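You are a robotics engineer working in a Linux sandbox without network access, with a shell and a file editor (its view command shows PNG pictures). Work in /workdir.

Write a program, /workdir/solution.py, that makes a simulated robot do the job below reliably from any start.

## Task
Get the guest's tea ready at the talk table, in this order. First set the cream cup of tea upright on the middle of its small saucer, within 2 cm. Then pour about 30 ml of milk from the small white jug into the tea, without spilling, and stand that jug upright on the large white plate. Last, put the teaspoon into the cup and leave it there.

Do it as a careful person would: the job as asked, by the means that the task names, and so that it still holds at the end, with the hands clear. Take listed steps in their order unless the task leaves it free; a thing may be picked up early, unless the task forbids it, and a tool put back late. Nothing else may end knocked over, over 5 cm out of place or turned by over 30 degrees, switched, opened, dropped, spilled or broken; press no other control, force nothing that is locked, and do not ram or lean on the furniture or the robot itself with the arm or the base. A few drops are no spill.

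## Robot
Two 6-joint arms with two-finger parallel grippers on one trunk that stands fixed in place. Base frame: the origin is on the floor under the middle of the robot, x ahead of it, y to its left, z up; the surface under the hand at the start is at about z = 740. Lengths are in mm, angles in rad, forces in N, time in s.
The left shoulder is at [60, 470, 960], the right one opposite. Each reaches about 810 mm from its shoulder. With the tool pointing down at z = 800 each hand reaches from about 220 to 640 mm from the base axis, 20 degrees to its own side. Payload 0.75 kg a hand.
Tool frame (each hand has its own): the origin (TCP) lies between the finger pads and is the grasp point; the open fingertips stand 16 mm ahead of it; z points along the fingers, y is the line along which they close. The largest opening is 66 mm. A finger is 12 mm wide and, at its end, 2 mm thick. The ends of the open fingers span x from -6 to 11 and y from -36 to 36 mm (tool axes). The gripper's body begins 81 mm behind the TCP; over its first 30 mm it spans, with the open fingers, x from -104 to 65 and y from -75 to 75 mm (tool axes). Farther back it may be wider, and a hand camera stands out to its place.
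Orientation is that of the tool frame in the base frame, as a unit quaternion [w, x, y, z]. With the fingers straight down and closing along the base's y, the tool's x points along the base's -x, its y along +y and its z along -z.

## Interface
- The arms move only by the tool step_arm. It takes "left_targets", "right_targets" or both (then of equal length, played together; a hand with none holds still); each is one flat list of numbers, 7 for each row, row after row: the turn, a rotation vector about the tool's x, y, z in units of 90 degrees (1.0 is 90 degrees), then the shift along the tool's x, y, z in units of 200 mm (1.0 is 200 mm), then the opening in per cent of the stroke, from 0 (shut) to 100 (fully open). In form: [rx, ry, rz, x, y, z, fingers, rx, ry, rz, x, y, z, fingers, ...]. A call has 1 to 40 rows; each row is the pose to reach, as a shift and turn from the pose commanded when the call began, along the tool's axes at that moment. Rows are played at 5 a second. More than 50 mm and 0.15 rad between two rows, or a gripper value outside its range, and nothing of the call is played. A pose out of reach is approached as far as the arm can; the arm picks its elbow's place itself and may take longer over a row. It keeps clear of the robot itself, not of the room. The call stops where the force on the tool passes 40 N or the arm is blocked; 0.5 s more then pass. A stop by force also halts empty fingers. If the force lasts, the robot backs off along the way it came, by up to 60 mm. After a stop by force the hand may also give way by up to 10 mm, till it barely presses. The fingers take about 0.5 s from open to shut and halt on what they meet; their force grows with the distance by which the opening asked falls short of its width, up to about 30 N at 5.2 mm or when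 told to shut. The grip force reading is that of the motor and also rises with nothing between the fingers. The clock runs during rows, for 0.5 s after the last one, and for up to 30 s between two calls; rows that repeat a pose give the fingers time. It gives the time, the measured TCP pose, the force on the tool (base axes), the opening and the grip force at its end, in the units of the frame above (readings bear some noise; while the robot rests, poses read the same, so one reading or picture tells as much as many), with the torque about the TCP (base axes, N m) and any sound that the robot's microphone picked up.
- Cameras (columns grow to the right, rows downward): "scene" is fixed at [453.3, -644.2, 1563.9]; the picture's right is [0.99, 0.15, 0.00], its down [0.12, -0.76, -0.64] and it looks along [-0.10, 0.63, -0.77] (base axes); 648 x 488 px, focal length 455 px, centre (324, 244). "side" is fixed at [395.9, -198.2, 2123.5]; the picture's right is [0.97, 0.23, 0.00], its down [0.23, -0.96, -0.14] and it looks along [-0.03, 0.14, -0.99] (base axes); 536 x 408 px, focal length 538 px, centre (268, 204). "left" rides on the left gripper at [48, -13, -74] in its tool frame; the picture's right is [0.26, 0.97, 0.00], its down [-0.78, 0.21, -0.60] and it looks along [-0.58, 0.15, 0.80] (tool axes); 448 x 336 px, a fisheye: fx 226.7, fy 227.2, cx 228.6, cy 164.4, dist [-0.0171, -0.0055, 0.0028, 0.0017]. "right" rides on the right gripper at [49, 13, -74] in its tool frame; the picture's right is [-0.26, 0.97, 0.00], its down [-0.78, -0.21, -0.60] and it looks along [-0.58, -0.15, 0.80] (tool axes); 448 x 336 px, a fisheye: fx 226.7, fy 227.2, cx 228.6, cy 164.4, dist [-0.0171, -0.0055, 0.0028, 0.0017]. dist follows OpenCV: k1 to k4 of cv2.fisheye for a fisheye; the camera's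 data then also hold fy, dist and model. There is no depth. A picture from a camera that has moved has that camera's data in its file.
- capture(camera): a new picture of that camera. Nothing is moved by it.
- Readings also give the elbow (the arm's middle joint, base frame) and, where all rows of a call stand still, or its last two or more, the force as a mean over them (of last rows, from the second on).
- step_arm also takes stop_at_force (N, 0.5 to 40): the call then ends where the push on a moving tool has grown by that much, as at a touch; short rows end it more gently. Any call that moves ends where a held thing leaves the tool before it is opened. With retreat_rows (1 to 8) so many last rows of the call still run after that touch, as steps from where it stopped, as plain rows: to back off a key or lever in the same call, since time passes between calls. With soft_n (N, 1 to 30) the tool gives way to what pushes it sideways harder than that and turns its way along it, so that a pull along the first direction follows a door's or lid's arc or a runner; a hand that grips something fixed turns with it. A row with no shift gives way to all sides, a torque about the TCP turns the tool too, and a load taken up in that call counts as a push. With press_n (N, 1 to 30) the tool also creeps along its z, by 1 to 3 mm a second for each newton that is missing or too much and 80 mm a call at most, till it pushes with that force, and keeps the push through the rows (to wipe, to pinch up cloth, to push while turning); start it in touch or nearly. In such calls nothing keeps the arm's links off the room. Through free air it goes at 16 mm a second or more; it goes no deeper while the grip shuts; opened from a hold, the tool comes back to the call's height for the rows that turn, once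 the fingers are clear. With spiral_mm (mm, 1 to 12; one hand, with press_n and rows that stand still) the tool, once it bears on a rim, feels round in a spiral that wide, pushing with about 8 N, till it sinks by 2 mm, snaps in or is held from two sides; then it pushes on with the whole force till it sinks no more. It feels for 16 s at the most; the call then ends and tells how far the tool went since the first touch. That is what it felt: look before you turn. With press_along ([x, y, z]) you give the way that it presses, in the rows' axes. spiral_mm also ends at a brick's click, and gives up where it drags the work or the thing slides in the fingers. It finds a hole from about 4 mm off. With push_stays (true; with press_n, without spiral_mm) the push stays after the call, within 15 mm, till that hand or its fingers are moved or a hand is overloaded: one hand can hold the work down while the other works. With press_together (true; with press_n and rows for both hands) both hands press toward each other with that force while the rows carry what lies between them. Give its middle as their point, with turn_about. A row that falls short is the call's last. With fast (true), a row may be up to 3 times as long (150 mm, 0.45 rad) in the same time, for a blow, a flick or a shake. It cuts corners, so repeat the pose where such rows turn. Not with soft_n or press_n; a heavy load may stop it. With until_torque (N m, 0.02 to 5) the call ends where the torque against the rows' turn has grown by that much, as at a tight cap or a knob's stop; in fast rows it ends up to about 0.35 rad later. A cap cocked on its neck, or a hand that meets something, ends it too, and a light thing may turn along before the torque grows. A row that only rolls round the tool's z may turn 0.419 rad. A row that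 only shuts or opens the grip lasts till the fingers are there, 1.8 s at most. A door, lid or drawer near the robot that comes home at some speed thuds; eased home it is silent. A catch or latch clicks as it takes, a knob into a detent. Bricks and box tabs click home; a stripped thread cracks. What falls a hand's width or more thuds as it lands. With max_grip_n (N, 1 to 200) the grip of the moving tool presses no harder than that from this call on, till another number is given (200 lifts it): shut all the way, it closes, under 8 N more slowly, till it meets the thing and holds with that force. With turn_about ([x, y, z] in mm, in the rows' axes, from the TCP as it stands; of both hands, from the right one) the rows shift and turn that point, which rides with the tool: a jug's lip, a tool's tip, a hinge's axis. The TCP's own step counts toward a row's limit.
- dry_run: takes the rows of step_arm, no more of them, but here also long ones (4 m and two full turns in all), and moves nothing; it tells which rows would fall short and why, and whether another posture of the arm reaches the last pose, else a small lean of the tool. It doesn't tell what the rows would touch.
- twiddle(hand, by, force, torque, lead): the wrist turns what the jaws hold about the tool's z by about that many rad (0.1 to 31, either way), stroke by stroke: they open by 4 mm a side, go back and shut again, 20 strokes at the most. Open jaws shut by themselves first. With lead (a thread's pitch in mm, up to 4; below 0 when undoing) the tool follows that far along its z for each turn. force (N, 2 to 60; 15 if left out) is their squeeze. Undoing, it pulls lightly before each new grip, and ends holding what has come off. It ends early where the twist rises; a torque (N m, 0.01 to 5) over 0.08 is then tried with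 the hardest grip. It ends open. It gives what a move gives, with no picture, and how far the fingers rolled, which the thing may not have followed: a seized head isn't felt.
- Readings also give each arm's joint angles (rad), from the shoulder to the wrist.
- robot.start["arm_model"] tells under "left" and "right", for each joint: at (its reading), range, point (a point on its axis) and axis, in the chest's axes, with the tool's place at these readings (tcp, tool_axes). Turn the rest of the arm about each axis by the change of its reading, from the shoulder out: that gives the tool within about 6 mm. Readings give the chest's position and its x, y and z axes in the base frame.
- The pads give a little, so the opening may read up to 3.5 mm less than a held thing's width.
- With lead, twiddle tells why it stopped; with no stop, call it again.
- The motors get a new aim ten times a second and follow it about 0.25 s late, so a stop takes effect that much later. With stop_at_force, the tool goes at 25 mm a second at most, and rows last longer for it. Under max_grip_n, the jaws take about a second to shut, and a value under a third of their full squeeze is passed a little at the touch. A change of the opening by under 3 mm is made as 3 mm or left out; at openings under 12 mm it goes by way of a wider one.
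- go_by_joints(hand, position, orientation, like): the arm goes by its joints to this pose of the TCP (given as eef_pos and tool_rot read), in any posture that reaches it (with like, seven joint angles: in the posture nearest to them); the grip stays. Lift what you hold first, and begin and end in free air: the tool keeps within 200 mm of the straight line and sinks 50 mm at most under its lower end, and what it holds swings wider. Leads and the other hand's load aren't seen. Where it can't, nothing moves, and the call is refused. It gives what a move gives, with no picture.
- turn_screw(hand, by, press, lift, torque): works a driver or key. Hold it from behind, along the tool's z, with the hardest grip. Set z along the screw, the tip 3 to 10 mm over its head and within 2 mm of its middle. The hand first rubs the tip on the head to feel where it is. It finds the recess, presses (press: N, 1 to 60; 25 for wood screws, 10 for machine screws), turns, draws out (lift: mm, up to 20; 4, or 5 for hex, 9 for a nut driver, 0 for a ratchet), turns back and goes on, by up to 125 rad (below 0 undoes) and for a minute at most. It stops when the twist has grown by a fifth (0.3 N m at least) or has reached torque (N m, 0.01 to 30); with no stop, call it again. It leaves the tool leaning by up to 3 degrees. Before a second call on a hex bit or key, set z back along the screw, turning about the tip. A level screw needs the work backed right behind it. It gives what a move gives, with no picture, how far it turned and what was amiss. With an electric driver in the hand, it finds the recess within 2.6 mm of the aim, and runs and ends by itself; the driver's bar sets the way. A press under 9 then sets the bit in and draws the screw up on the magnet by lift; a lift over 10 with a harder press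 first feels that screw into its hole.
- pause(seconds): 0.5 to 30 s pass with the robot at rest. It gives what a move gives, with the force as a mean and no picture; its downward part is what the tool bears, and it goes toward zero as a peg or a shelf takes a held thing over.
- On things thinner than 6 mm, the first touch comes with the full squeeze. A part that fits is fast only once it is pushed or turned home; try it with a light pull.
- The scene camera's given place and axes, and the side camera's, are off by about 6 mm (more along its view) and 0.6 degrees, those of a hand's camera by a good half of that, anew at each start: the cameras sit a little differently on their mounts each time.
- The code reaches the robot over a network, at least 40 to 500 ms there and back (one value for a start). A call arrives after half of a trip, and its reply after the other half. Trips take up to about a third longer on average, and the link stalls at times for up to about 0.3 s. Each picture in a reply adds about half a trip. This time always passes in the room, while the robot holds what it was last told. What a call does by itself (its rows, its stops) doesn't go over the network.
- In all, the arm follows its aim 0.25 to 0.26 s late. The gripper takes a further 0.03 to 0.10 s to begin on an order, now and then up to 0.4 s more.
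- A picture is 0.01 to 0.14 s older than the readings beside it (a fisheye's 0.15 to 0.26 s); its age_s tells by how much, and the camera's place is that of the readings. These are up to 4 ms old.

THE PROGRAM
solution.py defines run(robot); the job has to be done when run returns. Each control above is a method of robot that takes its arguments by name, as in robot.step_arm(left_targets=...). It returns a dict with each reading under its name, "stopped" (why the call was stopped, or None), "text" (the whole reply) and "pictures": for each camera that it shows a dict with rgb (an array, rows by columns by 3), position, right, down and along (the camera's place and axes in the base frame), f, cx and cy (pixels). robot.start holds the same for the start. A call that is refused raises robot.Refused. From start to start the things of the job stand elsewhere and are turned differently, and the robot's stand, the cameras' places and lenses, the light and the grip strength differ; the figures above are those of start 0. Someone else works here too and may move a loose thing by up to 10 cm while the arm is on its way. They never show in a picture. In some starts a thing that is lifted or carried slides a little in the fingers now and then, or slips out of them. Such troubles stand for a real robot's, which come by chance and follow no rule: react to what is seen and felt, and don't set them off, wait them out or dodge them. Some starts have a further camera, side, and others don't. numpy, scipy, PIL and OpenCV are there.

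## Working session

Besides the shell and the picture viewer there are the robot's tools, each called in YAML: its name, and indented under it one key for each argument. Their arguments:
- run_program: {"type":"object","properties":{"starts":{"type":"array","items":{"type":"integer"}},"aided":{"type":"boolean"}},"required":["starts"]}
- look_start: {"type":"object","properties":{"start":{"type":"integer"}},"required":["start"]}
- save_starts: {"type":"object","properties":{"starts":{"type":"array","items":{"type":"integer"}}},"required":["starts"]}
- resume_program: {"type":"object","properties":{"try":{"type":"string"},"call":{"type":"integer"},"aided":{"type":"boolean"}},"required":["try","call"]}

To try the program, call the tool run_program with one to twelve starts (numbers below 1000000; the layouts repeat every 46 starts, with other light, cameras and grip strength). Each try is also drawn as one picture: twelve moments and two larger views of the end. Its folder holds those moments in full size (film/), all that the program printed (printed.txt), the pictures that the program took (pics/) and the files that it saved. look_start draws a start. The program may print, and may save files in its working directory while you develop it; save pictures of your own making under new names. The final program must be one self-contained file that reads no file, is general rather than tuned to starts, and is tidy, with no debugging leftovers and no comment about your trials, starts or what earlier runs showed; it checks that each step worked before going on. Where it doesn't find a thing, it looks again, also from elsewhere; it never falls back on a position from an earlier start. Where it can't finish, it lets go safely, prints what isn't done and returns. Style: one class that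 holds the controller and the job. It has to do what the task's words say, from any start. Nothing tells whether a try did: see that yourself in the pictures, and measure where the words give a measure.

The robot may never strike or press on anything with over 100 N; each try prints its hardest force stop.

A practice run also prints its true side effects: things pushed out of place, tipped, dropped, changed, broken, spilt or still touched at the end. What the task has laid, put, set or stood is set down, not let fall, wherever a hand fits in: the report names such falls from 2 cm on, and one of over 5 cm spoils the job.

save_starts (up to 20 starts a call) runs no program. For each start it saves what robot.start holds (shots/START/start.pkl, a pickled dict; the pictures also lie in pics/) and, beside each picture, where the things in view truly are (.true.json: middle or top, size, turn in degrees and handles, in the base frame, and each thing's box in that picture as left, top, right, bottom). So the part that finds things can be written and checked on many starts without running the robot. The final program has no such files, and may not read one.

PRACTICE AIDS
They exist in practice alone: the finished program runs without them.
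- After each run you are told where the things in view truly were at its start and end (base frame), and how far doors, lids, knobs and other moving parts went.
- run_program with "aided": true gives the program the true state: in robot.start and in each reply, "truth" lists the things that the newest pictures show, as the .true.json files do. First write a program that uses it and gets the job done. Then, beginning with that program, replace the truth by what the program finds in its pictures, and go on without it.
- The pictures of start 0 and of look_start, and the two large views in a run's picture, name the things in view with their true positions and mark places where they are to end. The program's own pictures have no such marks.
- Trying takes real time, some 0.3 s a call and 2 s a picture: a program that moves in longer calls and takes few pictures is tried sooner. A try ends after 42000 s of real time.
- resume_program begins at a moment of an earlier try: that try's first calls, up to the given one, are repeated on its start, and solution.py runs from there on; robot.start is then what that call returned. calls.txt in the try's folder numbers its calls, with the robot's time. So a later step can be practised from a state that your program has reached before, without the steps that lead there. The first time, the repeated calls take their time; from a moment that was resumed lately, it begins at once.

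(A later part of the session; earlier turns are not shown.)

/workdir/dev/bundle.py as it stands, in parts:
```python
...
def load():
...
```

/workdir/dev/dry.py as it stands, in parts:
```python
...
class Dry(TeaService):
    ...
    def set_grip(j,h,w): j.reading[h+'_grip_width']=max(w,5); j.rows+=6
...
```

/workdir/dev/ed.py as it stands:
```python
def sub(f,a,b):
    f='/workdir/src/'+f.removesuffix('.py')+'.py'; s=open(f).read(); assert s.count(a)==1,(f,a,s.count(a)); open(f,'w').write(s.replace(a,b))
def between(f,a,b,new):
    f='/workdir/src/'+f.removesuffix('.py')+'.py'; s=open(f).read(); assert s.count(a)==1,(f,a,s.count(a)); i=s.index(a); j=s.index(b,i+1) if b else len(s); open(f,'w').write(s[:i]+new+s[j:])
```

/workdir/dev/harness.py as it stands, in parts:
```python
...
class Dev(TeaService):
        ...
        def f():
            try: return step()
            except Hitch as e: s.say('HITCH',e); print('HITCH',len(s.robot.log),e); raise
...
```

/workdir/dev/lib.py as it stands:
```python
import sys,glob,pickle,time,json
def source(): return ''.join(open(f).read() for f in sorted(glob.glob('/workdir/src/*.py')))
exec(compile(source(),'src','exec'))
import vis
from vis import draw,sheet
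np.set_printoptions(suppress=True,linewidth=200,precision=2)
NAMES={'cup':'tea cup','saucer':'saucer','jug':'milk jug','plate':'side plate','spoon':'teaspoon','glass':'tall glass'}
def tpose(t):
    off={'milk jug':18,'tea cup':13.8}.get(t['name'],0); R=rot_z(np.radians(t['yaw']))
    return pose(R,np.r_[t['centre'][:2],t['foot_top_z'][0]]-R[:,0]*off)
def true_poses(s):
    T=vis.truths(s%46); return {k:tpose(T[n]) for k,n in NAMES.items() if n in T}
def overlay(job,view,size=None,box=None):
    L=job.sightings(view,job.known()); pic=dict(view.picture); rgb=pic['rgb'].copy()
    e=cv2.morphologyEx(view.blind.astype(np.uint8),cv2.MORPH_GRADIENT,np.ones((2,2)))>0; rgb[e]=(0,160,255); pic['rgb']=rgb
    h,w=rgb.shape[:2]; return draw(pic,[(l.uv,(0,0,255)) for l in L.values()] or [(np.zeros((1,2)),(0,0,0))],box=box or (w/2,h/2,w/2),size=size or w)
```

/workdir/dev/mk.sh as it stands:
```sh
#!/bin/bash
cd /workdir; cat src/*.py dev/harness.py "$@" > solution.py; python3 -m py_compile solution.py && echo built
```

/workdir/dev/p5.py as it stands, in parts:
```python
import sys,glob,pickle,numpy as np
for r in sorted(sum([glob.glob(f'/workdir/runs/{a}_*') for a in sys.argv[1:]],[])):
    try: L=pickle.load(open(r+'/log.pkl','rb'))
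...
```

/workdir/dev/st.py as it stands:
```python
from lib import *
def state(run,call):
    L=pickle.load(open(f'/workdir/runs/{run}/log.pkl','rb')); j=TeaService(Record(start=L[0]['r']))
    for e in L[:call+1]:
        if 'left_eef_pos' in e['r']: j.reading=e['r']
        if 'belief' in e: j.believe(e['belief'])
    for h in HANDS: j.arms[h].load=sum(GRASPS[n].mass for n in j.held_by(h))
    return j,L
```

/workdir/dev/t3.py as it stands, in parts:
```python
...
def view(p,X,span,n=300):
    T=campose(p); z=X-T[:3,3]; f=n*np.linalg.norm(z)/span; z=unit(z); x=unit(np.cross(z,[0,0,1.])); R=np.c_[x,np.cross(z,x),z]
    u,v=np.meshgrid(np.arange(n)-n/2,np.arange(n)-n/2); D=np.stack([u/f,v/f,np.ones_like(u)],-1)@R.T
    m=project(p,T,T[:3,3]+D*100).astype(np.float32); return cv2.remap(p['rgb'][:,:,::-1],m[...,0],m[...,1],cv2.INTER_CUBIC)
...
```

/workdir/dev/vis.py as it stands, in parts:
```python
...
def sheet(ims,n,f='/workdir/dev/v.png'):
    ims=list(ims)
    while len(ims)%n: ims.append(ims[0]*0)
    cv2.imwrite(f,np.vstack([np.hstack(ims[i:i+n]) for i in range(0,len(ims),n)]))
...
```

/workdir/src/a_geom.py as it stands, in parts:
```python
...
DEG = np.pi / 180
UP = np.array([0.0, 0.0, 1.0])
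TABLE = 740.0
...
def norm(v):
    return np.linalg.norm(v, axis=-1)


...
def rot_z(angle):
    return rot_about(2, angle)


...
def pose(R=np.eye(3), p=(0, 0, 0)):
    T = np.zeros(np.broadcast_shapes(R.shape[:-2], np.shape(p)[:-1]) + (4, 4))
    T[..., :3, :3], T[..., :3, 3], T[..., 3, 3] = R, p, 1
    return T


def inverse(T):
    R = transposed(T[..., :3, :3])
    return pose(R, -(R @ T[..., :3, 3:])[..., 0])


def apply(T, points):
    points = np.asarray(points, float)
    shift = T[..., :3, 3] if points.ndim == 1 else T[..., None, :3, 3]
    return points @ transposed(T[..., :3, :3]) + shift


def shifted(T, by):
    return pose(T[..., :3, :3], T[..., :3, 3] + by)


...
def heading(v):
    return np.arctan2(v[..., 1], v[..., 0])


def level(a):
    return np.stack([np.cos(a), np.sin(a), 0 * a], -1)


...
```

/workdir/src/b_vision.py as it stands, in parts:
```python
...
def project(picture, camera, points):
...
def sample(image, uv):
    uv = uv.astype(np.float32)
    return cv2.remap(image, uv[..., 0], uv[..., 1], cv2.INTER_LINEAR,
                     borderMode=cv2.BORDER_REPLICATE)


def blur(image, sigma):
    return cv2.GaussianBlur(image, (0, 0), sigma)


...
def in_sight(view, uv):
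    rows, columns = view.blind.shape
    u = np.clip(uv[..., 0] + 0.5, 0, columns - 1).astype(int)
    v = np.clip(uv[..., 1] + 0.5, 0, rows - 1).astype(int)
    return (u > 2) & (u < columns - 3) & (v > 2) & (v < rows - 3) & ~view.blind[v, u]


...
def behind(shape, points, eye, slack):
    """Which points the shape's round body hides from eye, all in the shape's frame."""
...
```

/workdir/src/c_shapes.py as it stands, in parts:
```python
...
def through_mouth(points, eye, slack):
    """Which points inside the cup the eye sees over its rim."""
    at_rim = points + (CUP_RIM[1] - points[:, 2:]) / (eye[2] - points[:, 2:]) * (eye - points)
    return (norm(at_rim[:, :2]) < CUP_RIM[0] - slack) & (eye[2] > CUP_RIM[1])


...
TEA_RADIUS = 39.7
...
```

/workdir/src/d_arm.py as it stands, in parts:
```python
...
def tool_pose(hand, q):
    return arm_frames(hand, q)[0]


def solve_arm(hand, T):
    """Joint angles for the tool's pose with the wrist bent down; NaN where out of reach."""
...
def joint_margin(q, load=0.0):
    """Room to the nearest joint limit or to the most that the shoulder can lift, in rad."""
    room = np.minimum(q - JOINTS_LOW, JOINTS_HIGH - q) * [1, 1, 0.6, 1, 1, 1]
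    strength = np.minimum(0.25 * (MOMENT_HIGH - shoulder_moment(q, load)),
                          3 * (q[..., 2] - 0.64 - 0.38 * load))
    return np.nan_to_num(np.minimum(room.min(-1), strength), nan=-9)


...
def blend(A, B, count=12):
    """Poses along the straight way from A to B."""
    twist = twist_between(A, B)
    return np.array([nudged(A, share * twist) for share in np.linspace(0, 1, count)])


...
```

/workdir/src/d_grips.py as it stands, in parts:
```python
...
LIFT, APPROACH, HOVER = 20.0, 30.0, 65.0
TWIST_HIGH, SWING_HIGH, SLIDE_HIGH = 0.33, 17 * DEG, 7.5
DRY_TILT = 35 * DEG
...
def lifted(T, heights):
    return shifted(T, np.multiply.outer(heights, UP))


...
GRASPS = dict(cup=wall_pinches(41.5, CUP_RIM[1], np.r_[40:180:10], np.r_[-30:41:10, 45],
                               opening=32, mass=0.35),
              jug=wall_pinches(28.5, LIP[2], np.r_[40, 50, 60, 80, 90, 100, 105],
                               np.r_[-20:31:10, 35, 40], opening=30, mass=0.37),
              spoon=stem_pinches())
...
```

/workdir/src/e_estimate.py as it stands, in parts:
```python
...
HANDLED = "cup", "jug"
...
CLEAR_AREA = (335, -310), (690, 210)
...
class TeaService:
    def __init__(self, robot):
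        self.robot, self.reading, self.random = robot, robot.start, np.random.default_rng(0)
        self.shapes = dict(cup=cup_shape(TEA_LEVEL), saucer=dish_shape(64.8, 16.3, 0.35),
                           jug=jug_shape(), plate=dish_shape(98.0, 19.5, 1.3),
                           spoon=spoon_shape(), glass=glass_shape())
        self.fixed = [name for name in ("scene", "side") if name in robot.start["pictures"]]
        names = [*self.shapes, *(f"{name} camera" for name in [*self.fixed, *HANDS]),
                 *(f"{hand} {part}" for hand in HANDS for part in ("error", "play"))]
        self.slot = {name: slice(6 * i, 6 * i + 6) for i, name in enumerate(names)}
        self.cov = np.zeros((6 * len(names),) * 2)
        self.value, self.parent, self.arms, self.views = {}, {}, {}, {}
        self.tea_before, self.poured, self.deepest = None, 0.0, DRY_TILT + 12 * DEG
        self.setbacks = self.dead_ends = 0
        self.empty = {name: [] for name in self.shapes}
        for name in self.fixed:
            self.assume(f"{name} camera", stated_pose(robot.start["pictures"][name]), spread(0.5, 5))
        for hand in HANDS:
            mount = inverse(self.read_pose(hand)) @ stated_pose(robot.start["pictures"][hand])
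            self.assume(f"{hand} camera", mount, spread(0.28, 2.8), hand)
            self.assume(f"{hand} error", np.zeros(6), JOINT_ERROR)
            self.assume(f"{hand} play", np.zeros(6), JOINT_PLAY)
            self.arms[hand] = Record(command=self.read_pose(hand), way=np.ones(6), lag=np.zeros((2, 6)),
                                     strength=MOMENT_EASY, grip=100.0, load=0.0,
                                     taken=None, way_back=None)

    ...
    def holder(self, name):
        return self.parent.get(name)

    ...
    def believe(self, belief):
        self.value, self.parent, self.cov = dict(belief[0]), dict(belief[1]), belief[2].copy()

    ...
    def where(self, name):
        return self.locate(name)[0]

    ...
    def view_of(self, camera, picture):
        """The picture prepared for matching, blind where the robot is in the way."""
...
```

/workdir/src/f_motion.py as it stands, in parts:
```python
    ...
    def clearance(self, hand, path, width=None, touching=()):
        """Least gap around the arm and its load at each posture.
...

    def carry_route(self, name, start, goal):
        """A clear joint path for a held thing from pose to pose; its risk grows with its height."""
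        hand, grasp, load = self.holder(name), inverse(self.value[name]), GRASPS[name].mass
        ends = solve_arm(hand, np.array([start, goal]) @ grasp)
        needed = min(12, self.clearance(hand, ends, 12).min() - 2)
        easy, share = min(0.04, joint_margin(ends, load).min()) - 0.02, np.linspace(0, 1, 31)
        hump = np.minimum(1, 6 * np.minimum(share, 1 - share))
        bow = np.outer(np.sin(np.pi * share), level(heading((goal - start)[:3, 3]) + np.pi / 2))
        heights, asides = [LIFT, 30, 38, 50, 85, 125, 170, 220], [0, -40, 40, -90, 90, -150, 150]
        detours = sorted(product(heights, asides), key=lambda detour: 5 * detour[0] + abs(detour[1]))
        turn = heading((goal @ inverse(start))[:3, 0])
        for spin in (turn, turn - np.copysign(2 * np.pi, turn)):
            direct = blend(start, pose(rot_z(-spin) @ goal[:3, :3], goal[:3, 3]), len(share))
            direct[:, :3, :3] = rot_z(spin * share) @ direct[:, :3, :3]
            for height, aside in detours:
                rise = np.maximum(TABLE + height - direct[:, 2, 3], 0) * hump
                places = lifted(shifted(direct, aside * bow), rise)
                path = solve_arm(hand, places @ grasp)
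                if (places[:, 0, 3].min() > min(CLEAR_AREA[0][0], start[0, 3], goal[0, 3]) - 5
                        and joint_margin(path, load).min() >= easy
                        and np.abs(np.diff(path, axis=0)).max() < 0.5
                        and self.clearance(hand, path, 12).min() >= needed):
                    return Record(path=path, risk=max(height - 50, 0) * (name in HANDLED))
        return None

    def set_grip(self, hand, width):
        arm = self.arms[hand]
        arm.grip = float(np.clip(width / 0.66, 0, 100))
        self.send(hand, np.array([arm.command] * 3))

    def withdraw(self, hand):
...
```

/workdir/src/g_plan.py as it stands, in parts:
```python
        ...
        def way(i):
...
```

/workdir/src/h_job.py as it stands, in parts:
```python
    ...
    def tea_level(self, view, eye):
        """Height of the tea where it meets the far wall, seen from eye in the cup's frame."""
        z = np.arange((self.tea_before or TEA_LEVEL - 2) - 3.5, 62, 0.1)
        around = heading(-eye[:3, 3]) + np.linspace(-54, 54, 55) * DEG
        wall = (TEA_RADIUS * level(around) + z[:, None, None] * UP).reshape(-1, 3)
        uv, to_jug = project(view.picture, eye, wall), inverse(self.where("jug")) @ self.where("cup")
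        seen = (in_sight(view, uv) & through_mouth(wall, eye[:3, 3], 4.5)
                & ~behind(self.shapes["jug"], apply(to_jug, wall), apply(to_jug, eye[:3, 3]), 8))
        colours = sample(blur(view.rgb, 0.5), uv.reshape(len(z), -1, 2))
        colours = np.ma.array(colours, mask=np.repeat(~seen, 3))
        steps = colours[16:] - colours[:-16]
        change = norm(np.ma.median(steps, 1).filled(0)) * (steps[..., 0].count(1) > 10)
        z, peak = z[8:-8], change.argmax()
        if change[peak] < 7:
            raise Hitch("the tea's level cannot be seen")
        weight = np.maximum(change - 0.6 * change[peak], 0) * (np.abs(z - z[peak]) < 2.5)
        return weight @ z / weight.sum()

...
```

View /workdir/dev/v.png

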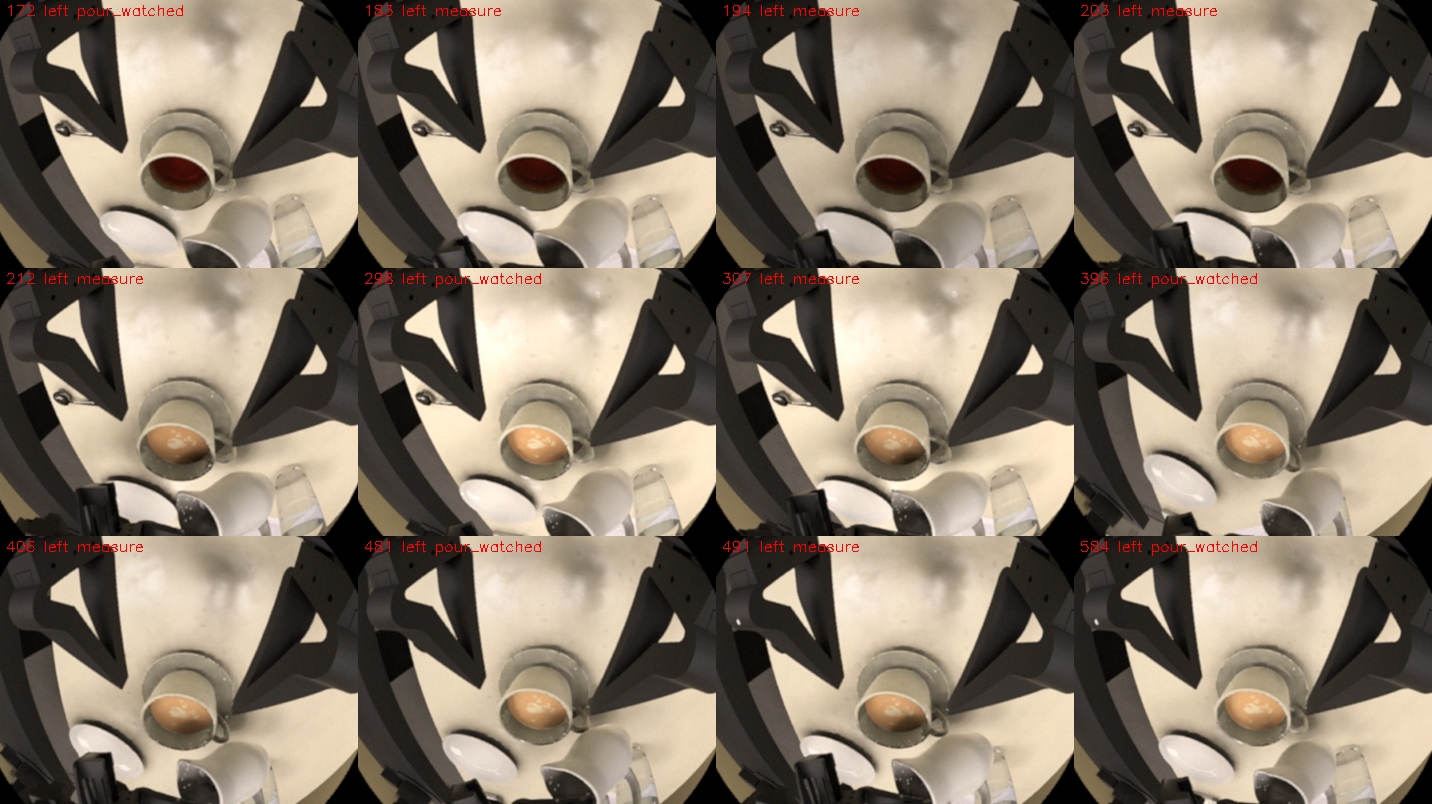

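```bash
cd /workdir/dev && export OMP_NUM_THREADS=1; cat > p6.py <<'E'
import sys,os
from st import *
# collect all tea readings -> p6.pkl (colour tables)
def table(j,view,eye):
    z=np.arange(36,62,0.1); around=heading(-eye[:3,3])+np.linspace(-54,54,55)*DEG
    wall=(TEA_RADIUS*level(around)+z[:,None,None]*UP).reshape(-1,3)
    uv,to_jug=project(view.picture,eye,wall),inverse(j.where('jug'))@j.where('cup')
    seen=(in_sight(view,uv)&through_mouth(wall,eye[:3,3],4.5)&~behind(j.shapes['jug'],apply(to_jug,wall),apply(to_jug,eye[:3,3]),8))
    return z,sample(blur(view.rgb,0.5),uv.reshape(len(z),-1,2)),seen.reshape(len(z),-1)
D=pickle.load(open('p6.pkl','rb')) if os.path.exists('p6.pkl') else {}
for r in sorted(sum([glob.glob(f'/workdir/runs/{a}_*') for a in sys.argv[1:]],[])):
    run=r.split('/')[-1]
    if run in D or not os.path.exists(r+'/log.pkl'): continue
    j,L=state(run,0); o=[]
    for i,e in enumerate(L):
        if 'left_eef_pos' in e['r']: j.reading=e['r']
        if 'belief' in e: j.believe(e['belief'])
        if 'tea_eye' in e:
            h=e['args']['camera']; o.append((i,e['tag'],*table(j,j.view_of(h,e['r']['pictures'][h]),e['tea_eye'])))
    D[run]=o
pickle.dump(D,open('p6.pkl','wb'))
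for run,o in D.items():
    s=[]
    for i,tag,z,c,seen in o:
        c=np.ma.array(c,mask=np.repeat(~seen,3)); st=c[16:]-c[:-16]; ch=norm(np.ma.median(st,1).filled(0))*(st[...,0].count(1)>10); zz=z[8:-8]
        ch[zz<39.5]=0; p=ch.argmax(); s.append(f"{zz[p]:.1f}:{ch[p]:.0f}/{ch[np.abs(zz-zz[p])>3].max():.0f}")
    print(run,' '.join(s))
E
python3 p6.py 030 031 032 033
```

```text
030_start11 43.9:36/12 44.6:32/13 46.8:23/10 49.6:39/14 50.1:42/12
030_start13 44.0:32/14 43.9:37/15 45.5:31/8 48.2:26/6 50.4:24/6
030_start15 43.9:41/12 43.8:41/13 44.7:36/6 47.5:25/5 49.7:26/5
030_start2 43.6:29/14 44.0:31/13 43.5:26/12 46.0:21/10 48.6:34/10 50.2:33/15
030_start5 44.0:27/6 44.1:27/7 43.8:30/6 46.9:45/6 49.1:54/7 51.1:62/9
030_start7 44.1:29/8
031_start63 44.3:33/13 44.3:31/13 44.5:28/13 44.5:29/13 47.9:18/5 50.4:13/6
031_start64 44.5:42/12 44.7:39/11 44.4:41/12 44.4:47/15 48.6:21/8 52.1:12/10
031_start65 43.3:35/12 43.8:33/10 45.4:31/11 48.6:39/5 50.0:41/6
031_start67 43.8:31/12 44.1:31/13 43.8:33/12 43.9:30/11 45.8:35/15 50.3:19/7
031_start68 44.1:37/12 44.4:38/12 44.5:38/12 45.0:43/15 48.2:30/5 49.7:25/4
031_start7 44.0:29/7 44.2:31/8 44.3:29/7 44.3:31/8 46.7:44/7 50.5:47/12
032_start69 44.5:31/10 44.5:34/10 44.5:34/9 45.2:34/12 47.2:18/5 49.8:22/5 51.1:15/6
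032_start70 44.1:44/12 43.7:42/10 43.8:40/10 43.9:43/11 48.8:11/10 50.2:13/9
032_start71 44.6:36/11 44.7:37/11 44.3:38/12 44.1:36/11 48.5:19/6 49.3:23/8 50.2:12/8 51.4:11/8
032_start73 44.9:25/11 44.5:27/13 44.3:27/13 44.2:30/13 48.4:16/5 50.6:17/7 50.7:17/6
032_start74 44.0:29/7 44.0:28/9 43.9:34/10 47.4:51/5 50.2:57/9
032_start75 44.5:33/7 44.7:32/8 44.4:32/8 45.3:33/9 48.1:15/5 50.7:14/6
033_start72 44.2:31/17 44.3:35/17 44.7:39/19 47.3:21/8 49.5:19/7 50.5:24/7
033_start76 44.2:30/15 44.3:30/13 44.6:26/13 46.8:23/9 49.5:23/7 50.4:23/11
033_start77 43.7:32/7 43.9:31/7 43.6:31/8 47.2:13/7 49.2:8/7 49.6:13/9
033_start78 44.4:26/9 44.8:22/7 44.7:22/7 44.7:27/9 47.7:41/15 50.1:51/17 51.8:59/21
033_start79 44.5:37/11 43.9:33/8 44.3:33/9 45.4:33/8 49.3:17/8 50.6:20/8
033_start81 43.4:29/12 43.9:27/13 43.8:23/10 43.5:25/11 45.5:7/4 46.2:16/6 44.7:5/4 46.9:18/6 44.8:6/4 46.6:17/5 44.6:6/4 46.8:17/6 43.8:6/5 47.2:17/6 46.5:10/4 46.8:7/4 45.3:5/5 46.6:16/5 47.4:10/5 47.6:8/5 47.5:10/5 47.9:9/5 48.9:8/5 50.4:10/6
```

```bash
cd /workdir/dev && cat > p7.py <<'E'
import pickle,numpy as np,cv2,sys
D=pickle.load(open('p6.pkl','rb')); o=[]
for run,k in eval(sys.argv[1]):
    i,tag,z,c,seen=D[run][k]; im=np.clip(c*(0.5+0.5*seen[...,None])*1.3,0,255).astype(np.uint8)[::-1,:,::-1]; im=cv2.resize(im,(110,390),interpolation=cv2.INTER_LINEAR)
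    m=np.ma.median(np.ma.array(c,mask=np.repeat(~seen,3)),1).filled(0); pl=np.full((390,130,3),255,np.uint8)
    for zz in range(36,62,2): y=int(390-(zz-36)*15); cv2.line(pl,(0,y),(130,y),(220,220,220)); cv2.putText(pl,str(zz),(110,y),0,0.35,(0,0,0))
    for ch,col in enumerate([(0,0,255),(0,160,0),(255,0,0)]): cv2.polylines(pl,[np.c_[m[:,ch]*0.55,390-(z-36)*15].astype(np.int32)],False,col)
    im=np.hstack([im,pl]); cv2.putText(im,f'{run[2:]} {i}',(2,12),0,0.42,(0,255,255)); o.append(im)
from vis import sheet; sheet(o,6)
E
python3 p7.py "[('033_start81',3),('033_start81',4),('033_start81',5),('033_start81',6),('033_start81',22),('033_start81',23),('033_start77',3),('033_start77',4),('032_start70',4),('031_start64',5),('033_start78',3),('033_start78',5)]"
```

```text
(no output)
```

View /workdir/dev/v.png

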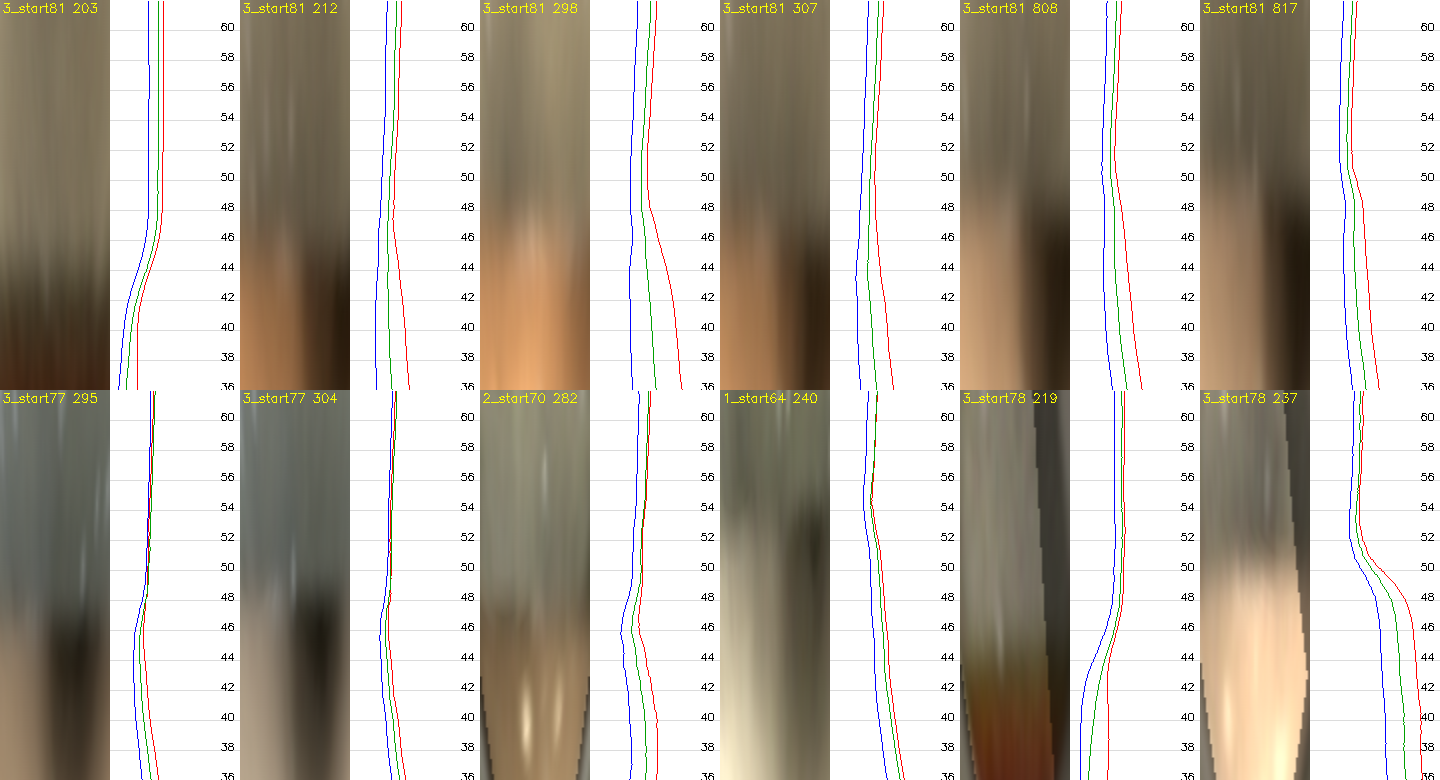

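```bash
cd /workdir/dev && cat > p8.py <<'E'
import pickle,numpy as np,sys
D=pickle.load(open('p6.pkl','rb')); norm=lambda v:np.linalg.norm(v,axis=-1)
def read(z,ch,lo):
    ch=ch*(z>lo); p=ch.argmax(); w=np.maximum(ch-0.6*ch[p],0)*(np.abs(z-z[p])<2.5); return w@z/w.sum(),ch[p],ch[np.abs(z-z[p])>3.5].max()
def old(c,seen):
    c=np.ma.array(c,mask=np.repeat(~seen,3)); st=c[16:]-c[:-16]; return norm(np.ma.median(st,1).filled(0))*(st[...,0].count(1)>10)
def new(c,seen,f=np.ma.median):
    st=np.ma.array(norm(c[16:]-c[:-16]),mask=~(seen[16:]&seen[:-16])); return f(st,1).filled(0)*(st.count(1)>10)
for run,o in D.items():
    s=[]; b=None
    for i,tag,z,c,seen in o:
        z=z[8:-8]; r=[read(z,ch,39.3 if b is None else b[0]-2.7) for ch in (old(c,seen),new(c,seen),new(c,seen,np.ma.mean))]; b=b or [x[0] for x in r]
        if r[1][0]-b[1]>1: s.append('/'.join(f"{(x[0]-y)*4.7:.0f}" for x,y in zip(r,b))+f"({r[1][1]:.0f}:{r[1][2]:.0f},{r[2][1]:.0f}:{r[2][2]:.0f})")
    print(run[2:],f'{b[0]:.1f}/{b[1]:.1f}' if b else '',' '.join(s[-7:]))
E
python3 p8.py
```

```text
0_start11 44.1/44.1 12/11/13(23:8,25:9) 24/24/25(39:10,38:8) 27/27/28(42:8,40:8)
0_start13 44.0/44.0 7/7/7(31:6,30:7) 20/20/20(26:6,26:7) 30/30/30(24:6,24:7)
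0_start15 43.8/43.8 5/5/6(36:6,35:6) 17/17/18(25:5,24:6) 28/28/29(26:5,24:7)
0_start2 43.7/43.7 11/11/11(21:9,19:9) 23/23/25(34:9,32:11) 29/28/30(33:11,33:10)
0_start5 44.2/44.2 12/13/12(45:6,46:6) 23/23/23(54:5,54:6) 32/32/31(62:7,62:10)
0_start7 44.0/44.0 
1_start63 44.1/44.1 19/19/16(18:5,22:5) 28/29/26(13:5,17:5)
1_start64 44.6/44.6 17/18/21(21:5,21:8) 34/42/43(22:9,19:10)
1_start65 43.8/43.8 10/10/8(31:9,33:10) 23/23/24(39:6,38:7) 29/29/30(41:6,36:6)
1_start67 43.9/43.9 9/9/9(35:13,35:13) 30/30/30(20:6,18:6)
1_start68 44.1/44.1 20/20/20(30:5,30:6) 27/27/27(25:5,24:5)
1_start7 44.1/44.1 12/12/12(44:4,42:5) 29/29/29(48:7,47:7)
2_start69 44.3/44.3 14/14/14(18:5,17:5) 27/27/26(23:5,21:6) 32/32/32(15:6,15:7)
2_start70 44.0/44.0 20/14/16(12:8,15:12) 30/27/26(19:9,18:9)
2_start71 44.6/44.6 18/16/16(20:6,23:6) 23/22/23(23:7,23:7) 27/24/25(17:8,19:7) 32/29/30(21:7,19:7)
2_start73 45.1/45.1 14/14/13(16:4,16:5) 23/23/24(17:4,16:6) 27/27/28(17:5,17:5)
2_start74 44.1/44.1 16/16/17(51:4,46:6) 29/29/30(57:6,51:7)
2_start75 44.6/44.5 16/16/16(18:4,20:5) 29/26/26(15:5,16:7)
3_start72 43.9/43.9 17/17/18(21:7,19:5) 26/26/27(19:5,17:5) 31/31/31(24:5,20:5)
3_start76 44.5/44.5 12/12/12(23:6,21:6) 24/24/24(23:6,21:6) 31/30/31(23:9,21:8)
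3_start77 43.7/43.7 17/14/15(18:7,19:7) 21/21/22(23:7,22:8) 28/28/29(19:9,20:8)
3_start78 44.3/44.3 15/15/14(41:11,36:9) 26/26/26(51:12,48:10) 34/34/33(59:14,53:10)
3_start79 44.2/44.2 7/7/7(33:6,34:7) 24/21/21(17:9,19:6) 31/28/28(20:8,22:7)
3_start81 43.6/43.6 15/15/18(16:4,15:7) 17/14/14(17:7,18:5) 18/12/14(16:4,17:5) 18/14/15(17:6,17:6) 21/16/18(14:5,14:6) 24/20/21(18:5,18:6) 31/25/26(18:6,18:5)
```

```bash
cd /workdir && cat > /tmp/e.py <<'E'
import sys; sys.path.insert(0,'/workdir/dev')
from ed import *
between('h_job','''        colours = np.ma.array(colours, mask=np.repeat(~seen, 3))''','''        z, peak = z[8:-8], change.argmax()''','''        seen = seen.reshape(len(z), -1)
        steps = np.ma.array(norm(colours[16:] - colours[:-16]), mask=~(seen[16:] & seen[:-16]))
        change = np.ma.median(steps, 1).filled(0) * (steps.count(1) > 10)
''')
sub('h_job','if change[peak] < 7:','if change[peak] < 8:')
E
cat dev/ed.py; python3 /tmp/e.py; grep -n "def tea_level" -A22 src/h_job.py; cat dev/dry.py
```

```text
def sub(f,a,b):
    f='/workdir/src/'+f.removesuffix('.py')+'.py'; s=open(f).read(); assert s.count(a)==1,(f,a,s.count(a)); open(f,'w').write(s.replace(a,b))
def between(f,a,b,new):
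    f='/workdir/src/'+f.removesuffix('.py')+'.py'; s=open(f).read(); assert s.count(a)==1,(f,a,s.count(a)); i=s.index(a); j=s.index(b,i+1) if b else len(s); open(f,'w').write(s[:i]+new+s[j:])
159:    def tea_level(self, view, eye):
160-        """Height of the tea where it meets the far wall, seen from eye in the cup's frame."""
161-        z = np.arange((self.tea_before or TEA_LEVEL - 2) - 3.5, 62, 0.1)
162-        around = heading(-eye[:3, 3]) + np.linspace(-54, 54, 55) * DEG
163-        wall = (TEA_RADIUS * level(around) + z[:, None, None] * UP).reshape(-1, 3)
164-        uv, to_jug = project(view.picture, eye, wall), inverse(self.where("jug")) @ self.where("cup")
165-        seen = (in_sight(view, uv) & through_mouth(wall, eye[:3, 3], 4.5)
166-                & ~behind(self.shapes["jug"], apply(to_jug, wall), apply(to_jug, eye[:3, 3]), 8))
167-        colours = sample(blur(view.rgb, 0.5), uv.reshape(len(z), -1, 2))
168-        seen = seen.reshape(len(z), -1)
169-        steps = np.ma.array(norm(colours[16:] - colours[:-16]), mask=~(seen[16:] & seen[:-16]))
170-        change = np.ma.median(steps, 1).filled(0) * (steps.count(1) > 10)
171-        z, peak = z[8:-8], change.argmax()
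172-        if change[peak] < 8:
173-            raise Hitch("the tea's level cannot be seen")
174-        weight = np.maximum(change - 0.6 * change[peak], 0) * (np.abs(z - z[peak]) < 2.5)
175-        return weight @ z / weight.sum()
176-
177-    def tilt_jug(self, steps, end, pace):
178-        """Tilt the jug along the pouring steps, from where it truly is."""
179-        hand, jug = self.holder("jug"), self.where("jug")
180-        share = np.clip(np.linspace(pour_tilt(jug), end, 12), 0, POUR_TILTS[-1]) / POUR_TILTS[1]
181-        index = np.minimum(share.astype(int), len(steps) - 2)
from lib import *
# kinematic dry run of the whole job: ideal perception, sagging grips, optional moved thing
class Dry(TeaService):
    def __init__(j,s,seed):
        r=pickle.load(open(f'/workdir/shots/{s}/start.pkl','rb')); super().__init__(Record(start=r)); j.reading=dict(r); TP=true_poses(s); j.log=[]; j.rows=0; j.minclear=99; j.rng=g=np.random.default_rng(seed+1000*s); j.top=0
        if 'glass' not in TP: TP['glass']=j.candidates(make_view('scene',r['pictures']['scene']),'glass',(600,-250),(800,-30),TABLE)[0][1]
        for n,T in TP.items(): j.assume(n,T,STANDING)
        j.slides=2*(seed>=100)
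        if seed%100:
            n=list(NAMES)[g.integers(5)]
            for _ in range(200):
                T=nudged(TP[n],np.r_[0,0,g.uniform(-.4,.4),g.uniform(30,100)*level(g.uniform(0,6.3))]); P=apply(T,skin(j.shapes[n])); P[:,2]=TABLE+15
                if min(gap_to(j.shapes[o],TP[o],P).min() for o in TP if o!=n)>15 and P[:,0].min()>215 and norm(T[:2,3])<max(640,norm(TP[n][:2,3])): j.assume(n,T,STANDING); j.log.append(f'[{n}->{T[0,3]:.0f},{T[1,3]:.0f}]'); break
    def survey(j):
        for h in HANDS: j.park(h)
    def drive(j,h,P,learn=True):
        assert np.isfinite(P).all(); j.rows+=len(P)+5; j.calls=getattr(j,'calls',0)+1; j.minq=min(getattr(j,'minq',9),P[:,2].min()); j.mom=max(getattr(j,'mom',0),shoulder_moment(P,j.arms[h].load).max()); j.reading[h+'_joint angles']=np.insert(P[-1],2,0); j.views.clear()
        for n in j.held_by(h):
            if n!='spoon': T=tool_pose(h,P)@j.value[n]; j.top=max(j.top,T[tilt_of(T)<.15,2,3].max(initial=0)-TABLE)
    def relax(j,h): pass
    def set_grip(j,h,w): j.reading[h+'_grip_width']=max(w,5); j.rows+=6
    def look(j,c,after=0): return Record(match={k:.7 for k in j.shapes})
    def confirm(j,*a): return True
    def check_hold(j,n,*a):
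        if j.slides and n!='spoon' and j.rng.random()<.15 and j.where(n)[2,3]>TABLE+20:
            j.slides-=1; T=j.where(n); d=j.rng.uniform(6,15); j.value[n]=inverse(j.where(j.holder(n)))@T@pose(p=[0,0,-d]); j.log.append(f'slide{d:.0f}')
    def put_aside(j,n): p=j.where(n)[:2,3]; super().put_aside(n); j.log.append(f'aside{norm(j.where(n)[:2,3]-p):.0f}')
    def pick(j,n,p):
        z=p.grasp[:3,2]; j.log.append(f'{n}:{p.hand[0]}{np.arcsin(-z[2])/DEG:.0f}'); super().pick(n,p)
        if n!='spoon':
            T=j.where(n); G=j.where(p.hand); c=G[:3,3]; ax=unit(np.cross(T[:3,3]-c,-UP)); R=rot(ax*j.rng.uniform(3,7)*DEG+UP*j.rng.normal(0,4)*DEG); j.value[n]=inverse(G)@pose(R,c-R@c)@T
    def pour_watched(j,steps,w):
        e=j.where(w+' camera')[:3,3]-j.where('cup')[:3,3]-80*UP; h=j.holder('jug'); j.log.append(f'watch{norm(e):.0f}/{np.arcsin(unit(e)[2])/DEG:.0f} m{path_margin(solve_arm(h,steps@inverse(j.value["jug"]))):.2f} side{wrap(heading(steps[-1,:3,0])-heading(e))/DEG:.0f}')
        for t in(45,55,66,35): j.tilt_jug(steps,t*DEG,12)
        j.poured=30
    def attempt(j,step):
        def f():
            try: return step()
            except Hitch as e: j.log.append(f'HITCH({e})'); raise
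        return super().attempt(f)
if __name__=='__main__':
    import io,contextlib
    for seed in eval(sys.argv[2]) if len(sys.argv)>2 else [0]:
      for s in eval(sys.argv[1]):
        j=Dry(s,seed); t=time.time(); o=io.StringIO()
        with contextlib.redirect_stdout(o): j.run()
        print(s,seed,' '.join(j.log),f'top{j.top:.0f} q{j.minq:.2f} M{j.mom:.1f} n{j.calls} {j.rows/5:.0f}s cpu{time.time()-t:.0f}',o.getvalue().strip()[:70],flush=True)
```

```bash
cd /workdir && cat > /tmp/e.py <<'E'
import sys; sys.path.insert(0,'/workdir/dev')
from ed import *
between('f_motion','''    def carry_route(self, name, start, goal):''','''    def set_grip(self, hand, width):''','''    def carry_route(self, name, start, goal):
        """A clear joint path for a held thing, which rises only where something is in its way."""
        hand, grasp, load = self.holder(name), inverse(self.value[name]), GRASPS[name].mass
        ends = solve_arm(hand, np.array([start, goal]) @ grasp)
        needed = min(12, self.clearance(hand, ends, 12).min() - 2)
        easy, share = min(0.04, joint_margin(ends, load).min()) - 0.02, np.linspace(0, 1, 31)
        edge = min(CLEAR_AREA[0][0], start[0, 3], goal[0, 3]) - 5
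        hump = np.minimum(1, 6 * np.minimum(share, 1 - share))
        bow = np.outer(np.sin(np.pi * share), level(heading((goal - start)[:3, 3]) + np.pi / 2))
        turn = heading((goal @ inverse(start))[:3, 0])
        for spin in (turn, turn - np.copysign(2 * np.pi, turn)):
            direct = blend(start, pose(rot_z(-spin) @ goal[:3, :3], goal[:3, 3]), len(share))
            direct[:, :3, :3] = rot_z(spin * share) @ direct[:, :3, :3]
            ramps = (0.5 * norm((goal - start)[:3, 3]) + 20 * abs(spin)) * abs(share - share[:, None])
            low = np.maximum(start[2, 3] - ramps[0], goal[2, 3] - ramps[-1]).clip(TABLE + LIFT)
            direct[:, 2, 3], floors = np.minimum(direct[:, 2, 3], low), {}
            for height, aside in DETOURS:
                floor = np.minimum(floors.get(aside, LIFT + 0 * share), height)
                rise = np.maximum(TABLE + (floor - ramps).max(1) - direct[:, 2, 3], 0) * hump
                places = lifted(shifted(direct, aside * bow), rise)
                path = solve_arm(hand, places @ grasp)
                blocked = (joint_margin(path, load) < easy) | (places[:, 0, 3] < edge)
                if not blocked.any():
                    blocked = self.clearance(hand, path, 12) < needed
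                if not blocked.any() and np.abs(np.diff(path, axis=0)).max() < 0.5:
                    return Record(path=path, risk=max(height - 50, 0) * (name in HANDLED))
                floors[aside] = np.where(blocked, np.inf, floor)
        return None

''')
sub('d_grips','''TWIST_HIGH, SWING_HIGH''','''DETOURS = sorted(product([LIFT, 30, 34, 40, 50, 85, 125, 170, 220], [0, -40, 40, -90, 90, -150, 150]),
                 key=lambda detour: 5 * detour[0] + abs(detour[1]))
TWIST_HIGH, SWING_HIGH''')
E
python3 /tmp/e.py
cd dev; export OMP_NUM_THREADS=1; cat dry2.sh; cat > p9.py <<'E'
from dry import *
class D2(Dry):
    def carry(j,n,w):
        T=tool_pose(j.holder(n),w.path)@j.value[n]; print(n,f'{norm(np.diff(T[:,:2,3],axis=0)).sum():.0f}mm',np.round(T[::2,2,3]-TABLE).astype(int)); return super().carry(n,w)
for s in eval(sys.argv[1]): j=D2(s,0); t=time.time(); j.run(); print(s,' '.join(j.log),time.time()-t)
E
python3 p9.py "[26,0,5]"
```

```text
#!/bin/bash
cd /workdir/dev; export OMP_NUM_THREADS=1
python3 dry.py "range(0,36,2)" "${1:-[0]}" > /tmp/d0.txt 2>&1 & python3 dry.py "range(1,36,2)" "${1:-[0]}" > /tmp/d1.txt 2>&1; wait
grep -A30 Traceback /tmp/d?.txt | tail -4 | cut -c1-150; cat /tmp/d0.txt /tmp/d1.txt | grep -E '^[0-9]' | sort -n | cut -c1-${2:-190}
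cup 263mm [18 19 20 20 20 20 20 20 20 25 30 30 31 36 33 31]
jug 246mm [17 19 20 20 20 20 20 20 20 20 20 20 20 20 20 20]
jug 319mm [18 19 20 20 20 20 20 20 20 20 20 20 20 20 20 27]
jug 217mm [27 20 20 20 20 20 20 20 20 20 20 20 20 20 20 20]
jug 346mm [18 19 20 20 20 20 20 20 20 30 34 34 34 39 34 35]
spoon 423mm [ 20  24  28  34  40  50  50  57  70  82  95 108 121 133 146 159]
26 cup:l50 jug:r70 jug:l55 watch205/43 m0.10 side130 jug:r55 spoon:l80 66.241384267807
cup 167mm [16 18 20 20 20 23 30 30 34 34 31 30 30 33 31 31]
jug 263mm [19 19 20 20 20 20 20 20 20 20 20 20 20 20 20 27]
jug 274mm [27 20 20 20 20 20 20 24 34 34 34 34 34 39 34 35]
spoon 246mm [ 20  30  49  67  78  89 100 110 121 132 143 154 165 161 151 149]
0 cup:l60 jug:r70 watch250/25 m0.24 side45 spoon:r90 18.49098014831543
cup 60mm [18 19 20 20 20 20 20 20 20 20 20 20 20 20 20 20]
cup 215mm [16 18 20 20 20 20 20 23 30 34 34 30 30 33 30 31]
jug 360mm [18 19 20 20 25 34 34 34 30 20 20 20 20 20 20 27]
jug 295mm [27 20 20 20 20 20 20 20 30 34 34 34 34 39 34 35]
spoon 388mm [ 20  40  68  90 100 110 120 125 115 105  99 109 119 129 139 149]
5 cup:l70 cup:r50 jug:r60 watch250/25 m0.15 side-55 spoon:r90 46.5524046421051
```

```bash
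cd /workdir && cat > /tmp/e.py <<'E'
import sys; sys.path.insert(0,'/workdir/dev')
from ed import *
sub('f_motion','''rise = np.maximum(TABLE + (floor - ramps).max(1) - direct[:, 2, 3], 0) * hump''','''rise = np.clip(TABLE + (floor - ramps).max(1) - direct[:, 2, 3], 0, height * hump)''')
sub('f_motion','''hump = np.minimum(1, 6 * np.minimum(share, 1 - share))''','''hump = 6 * np.minimum(share, 1 - share)''')
E
python3 /tmp/e.py; cd dev; export OMP_NUM_THREADS=1; python3 p9.py "[26,0]" & python3 p9.py "[5,7]"; wait
```

```text
cup 263mm [18 20 20 20 20 20 20 20 20 25 30 30 30 30 30 31]
jug 246mm [17 20 20 20 20 20 20 20 20 20 20 20 20 20 20 20]
jug 319mm [18 20 20 20 20 20 20 20 20 20 20 20 20 20 20 27]
jug 217mm [27 20 20 20 20 20 20 20 20 20 20 20 20 20 20 20]
jug 346mm [18 20 20 20 20 20 20 20 20 28 34 34 34 34 34 35]
spoon 423mm [ 20  30  30  34  40  50  50  57  70  82  95 108 121 133 146 159]
26 cup:l50 jug:r70 jug:l55 watch205/43 m0.10 side130 jug:r55 spoon:l80 62.72143888473511
cup 167mm [16 20 20 20 20 23 30 30 34 34 31 30 30 30 30 31]
jug 263mm [19 20 20 20 20 20 20 20 20 20 20 20 20 20 20 27]
jug 274mm [27 20 20 20 20 20 20 24 34 34 34 34 34 34 34 35]
spoon 246mm [ 20  45  56  67  78  89 100 110 121 132 143 154 165 170 170 149]
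0 cup:l60 jug:r70 watch250/25 m0.24 side45 spoon:r90 17.98958683013916
cup 60mm [18 20 20 20 20 20 20 20 20 20 20 20 20 20 20 20]
cup 215mm [16 20 20 20 20 20 20 23 30 34 34 30 30 30 30 31]
jug 360mm [18 20 20 20 25 34 34 34 30 20 20 20 20 20 20 27]
jug 295mm [27 20 20 20 20 20 20 20 30 34 34 34 34 34 34 35]
spoon 388mm [ 20  70  80  90 100 110 120 125 115 105  99 109 119 129 139 149]
5 cup:l70 cup:r50 jug:r60 watch250/25 m0.15 side-55 spoon:r90 42.482404947280884
cup 92mm [17 20 20 20 20 20 20 20 20 20 20 20 20 20 20 20]
cup 243mm [16 20 20 20 20 20 20 20 22 30 30 30 30 30 30 31]
jug 298mm [18 20 20 20 20 20 20 20 20 20 20 20 20 20 20 20]
jug 75mm [18 20 20 20 20 20 20 20 20 20 20 20 20 20 24 27]
jug 186mm [27 20 20 23 30 34 34 34 34 34 34 34 34 34 34 35]
spoon 427mm [ 20  70  91 103 114 125 119 108  97  87  99 110 121 132 143 155]
7 cup:l70 cup:r45 jug:r60 jug:r50 watch250/21 m0.03 side-55 spoon:r90 140.20853567123413
```

```bash
cd /workdir/dev && (./dry2.sh "[0]" 150 > /tmp/dry_all.txt 2>&1 &) ; cd /workdir; awk 'length>100{print FILENAME": "FNR": "length}' src/*.py | wc -l; awk 'length>104{print FILENAME": "FNR": "length}' src/*.py; cat src/*.py > /tmp/all.py; python3 - <<'E'
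import ast,re,collections
s=open('/tmp/all.py').read(); t=ast.parse(s)
names=[n.name for n in ast.walk(t) if isinstance(n,(ast.FunctionDef,ast.ClassDef))]
for n in t.body:
    if isinstance(n,ast.Assign): names+=[x.id for tg in n.targets for x in ast.walk(tg) if isinstance(x,ast.Name)]
    if isinstance(n,(ast.Import,ast.ImportFrom)): names+=[a.asname or a.name for a in n.names]
print([n for n in names if len(re.findall(r'\b'+n+r'\b',s))<2])
E
```

```text
26
src/e_estimate.py: 302: 105
src/f_motion.py: 131: 105
src/g_plan.py: 79: 106
['TeaService', '__init__']
```

```bash
sleep 570; cat /tmp/d0.txt /tmp/d1.txt | wc -l
```

```text
25
```

```bash
for i in $(seq 56); do [ -s /tmp/dry_all.txt ] && break; sleep 10; done; cat /tmp/dry_all.txt | sed -E 's/ m0\.[0-9]+ side-?[0-9]+//'
```

```text
0 0 cup:l60 jug:r70 watch250/25 spoon:r90 top36 q1.12 M11.7 n57 256s cpu18 
1 0 cup:l60 jug:r50 watch250/36 m-0.03 side50 spoon:r90 top45 q0.79 M12.0 n81 322s cpu39 
2 0 cup:l70 jug:r70 watch250/30 spoon:l90 top42 q0.79 M12.0 n74 279s cpu18 
3 0 cup:l50 jug:r70 watch205/43 spoon:r80 top40 q0.94 M12.0 n67 282s cpu22 
4 0 cup:l60 cup:r50 jug:r60 jug:r55 watch205/43 spoon:l90 top48 q0.89 M11.9 n108 433s cpu59 
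5 0 cup:l70 cup:r50 jug:r60 watch250/25 spoon:r90 top36 q0.80 M12.1 n84 363s cpu41 
6 0 cup:r50 jug:r90 watch250/25 spoon:r90 top35 q0.79 M11.8 n73 281s cpu8 
7 0 cup:l70 cup:r45 jug:r60 jug:r50 watch250/21 spoon:r90 top42 q0.82 M12.3 n108 423s cpu140 
8 0 cup:l50 cup:r50 jug:r60 jug:r70 watch250/30 spoon:r90 top40 q0.95 M11.8 n87 373s cpu36 
9 0 cup:l50 jug:r70 jug:l70 watch250/43 jug:r55 spoon:r70 top35 q0.95 M12.0 n96 392s cpu41 
10 0 cup:l50 jug:r70 jug:l50 watch205/43 jug:r55 spoon:r90 top36 q0.81 M12.2 n105 427s cpu69 
11 0 cup:l70 jug:r50 jug:r70 watch205/43 spoon:l80 top48 q0.81 M12.6 n82 315s cpu111 
12 0 cup:l60 jug:r50 jug:l70 watch250/36 jug:r50 spoon:l90 top36 q0.63 M11.9 n104 413s cpu12 
13 0 cup:l50 jug:r60 jug:l55 watch205/43 jug:r60 spoon:l80 top40 q0.82 M12.0 n98 400s cpu75 
14 0 cup:r50 jug:r70 watch205/30 spoon:r90 top43 q0.71 M11.6 n68 256s cpu6 
15 0 cup:l50 jug:r50 jug:l50 watch205/43 jug:r70 spoon:l80 top46 q0.89 M12.3 n102 423s cpu116 
16 0 cup:l50 jug:r60 watch205/30 spoon:l90 top40 q0.87 M11.9 n68 273s cpu12 
17 0 cup:l80 cup:r50 jug:r70 watch250/30 spoon:l90 top40 q0.90 M11.8 n79 331s cpu22 
18 0 cup:l50 jug:r55 watch205/30 spoon:r90 top47 q1.01 M11.5 n57 247s cpu9 
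19 0 cup:l80 jug:r70 jug:l55 watch250/43 jug:r60 spoon:l80 top35 q0.86 M11.9 n101 399s cpu32 
20 0 cup:l60 jug:r55 watch250/25 spoon:l90 top36 q1.11 M12.1 n56 258s cpu39 
21 0 cup:l50 jug:r55 watch205/30 spoon:r80 top35 q0.90 M12.1 n65 260s cpu19 
22 0 cup:l50 jug:r70 jug:l50 watch250/25 jug:r60 spoon:l90 top40 q0.95 M12.1 n88 369s cpu143 
23 0 cup:l60 jug:r80 watch205/43 spoon:l90 top47 q0.92 M11.4 n59 242s cpu7 
24 0 cup:l70 jug:r55 jug:l55 watch250/25 jug:r55 spoon:l90 top35 q0.74 M11.9 n93 374s cpu22 
25 0 cup:l60 jug:r80 watch205/36 spoon:r80 top35 q1.08 M11.6 n55 241s cpu10 
26 0 cup:l50 jug:r70 jug:l55 watch205/43 jug:r55 spoon:l80 top36 q0.82 M12.1 n98 389s cpu63 
27 0 cup:l60 jug:r80 jug:l60 watch250/43 jug:r80 spoon:l90 top36 q0.83 M11.7 n97 365s cpu30 
28 0 cup:l50 jug:r70 watch205/43 spoon:r76 top35 q0.84 M11.8 n69 268s cpu5 
29 0 cup:l50 jug:r80 watch250/43 spoon:r90 top48 q0.99 M11.8 n54 236s cpu9 
30 0 cup:r50 jug:r80 watch205/36 spoon:r90 top41 q1.06 M11.6 n57 243s cpu6 
31 0 cup:l60 jug:r55 jug:l70 watch205/36 jug:r50 spoon:r80 top36 q1.02 M11.9 n87 381s cpu34 
32 0 cup:l50 jug:r80 watch250/30 spoon:r80 top35 q0.75 M11.7 n71 295s cpu20 
33 0 cup:l60 jug:r60 watch205/43 spoon:l90 top48 q0.99 M11.4 n57 254s cpu5 
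34 0 cup:l50 jug:r80 jug:l60 watch250/21 jug:r70 spoon:l80 top36 q0.76 M11.9 n101 414s cpu102 
35 0 cup:l50 jug:r60 watch205/43 spoon:l90 top44 q1.09 M12.0 n57 246s cpu17 
```

```bash
cd /workdir; pgrep -af "dry.py" | head; diff -rq src old/src_033; rm -rf old/src_034; cp -r src old/src_034; dev/mk.sh; ls runs | tail -3
```

```text
Files src/d_grips.py and old/src_033/d_grips.py differ
Files src/f_motion.py and old/src_033/f_motion.py differ
Files src/h_job.py and old/src_033/h_job.py differ
built
033_start78
033_start79
033_start81
```

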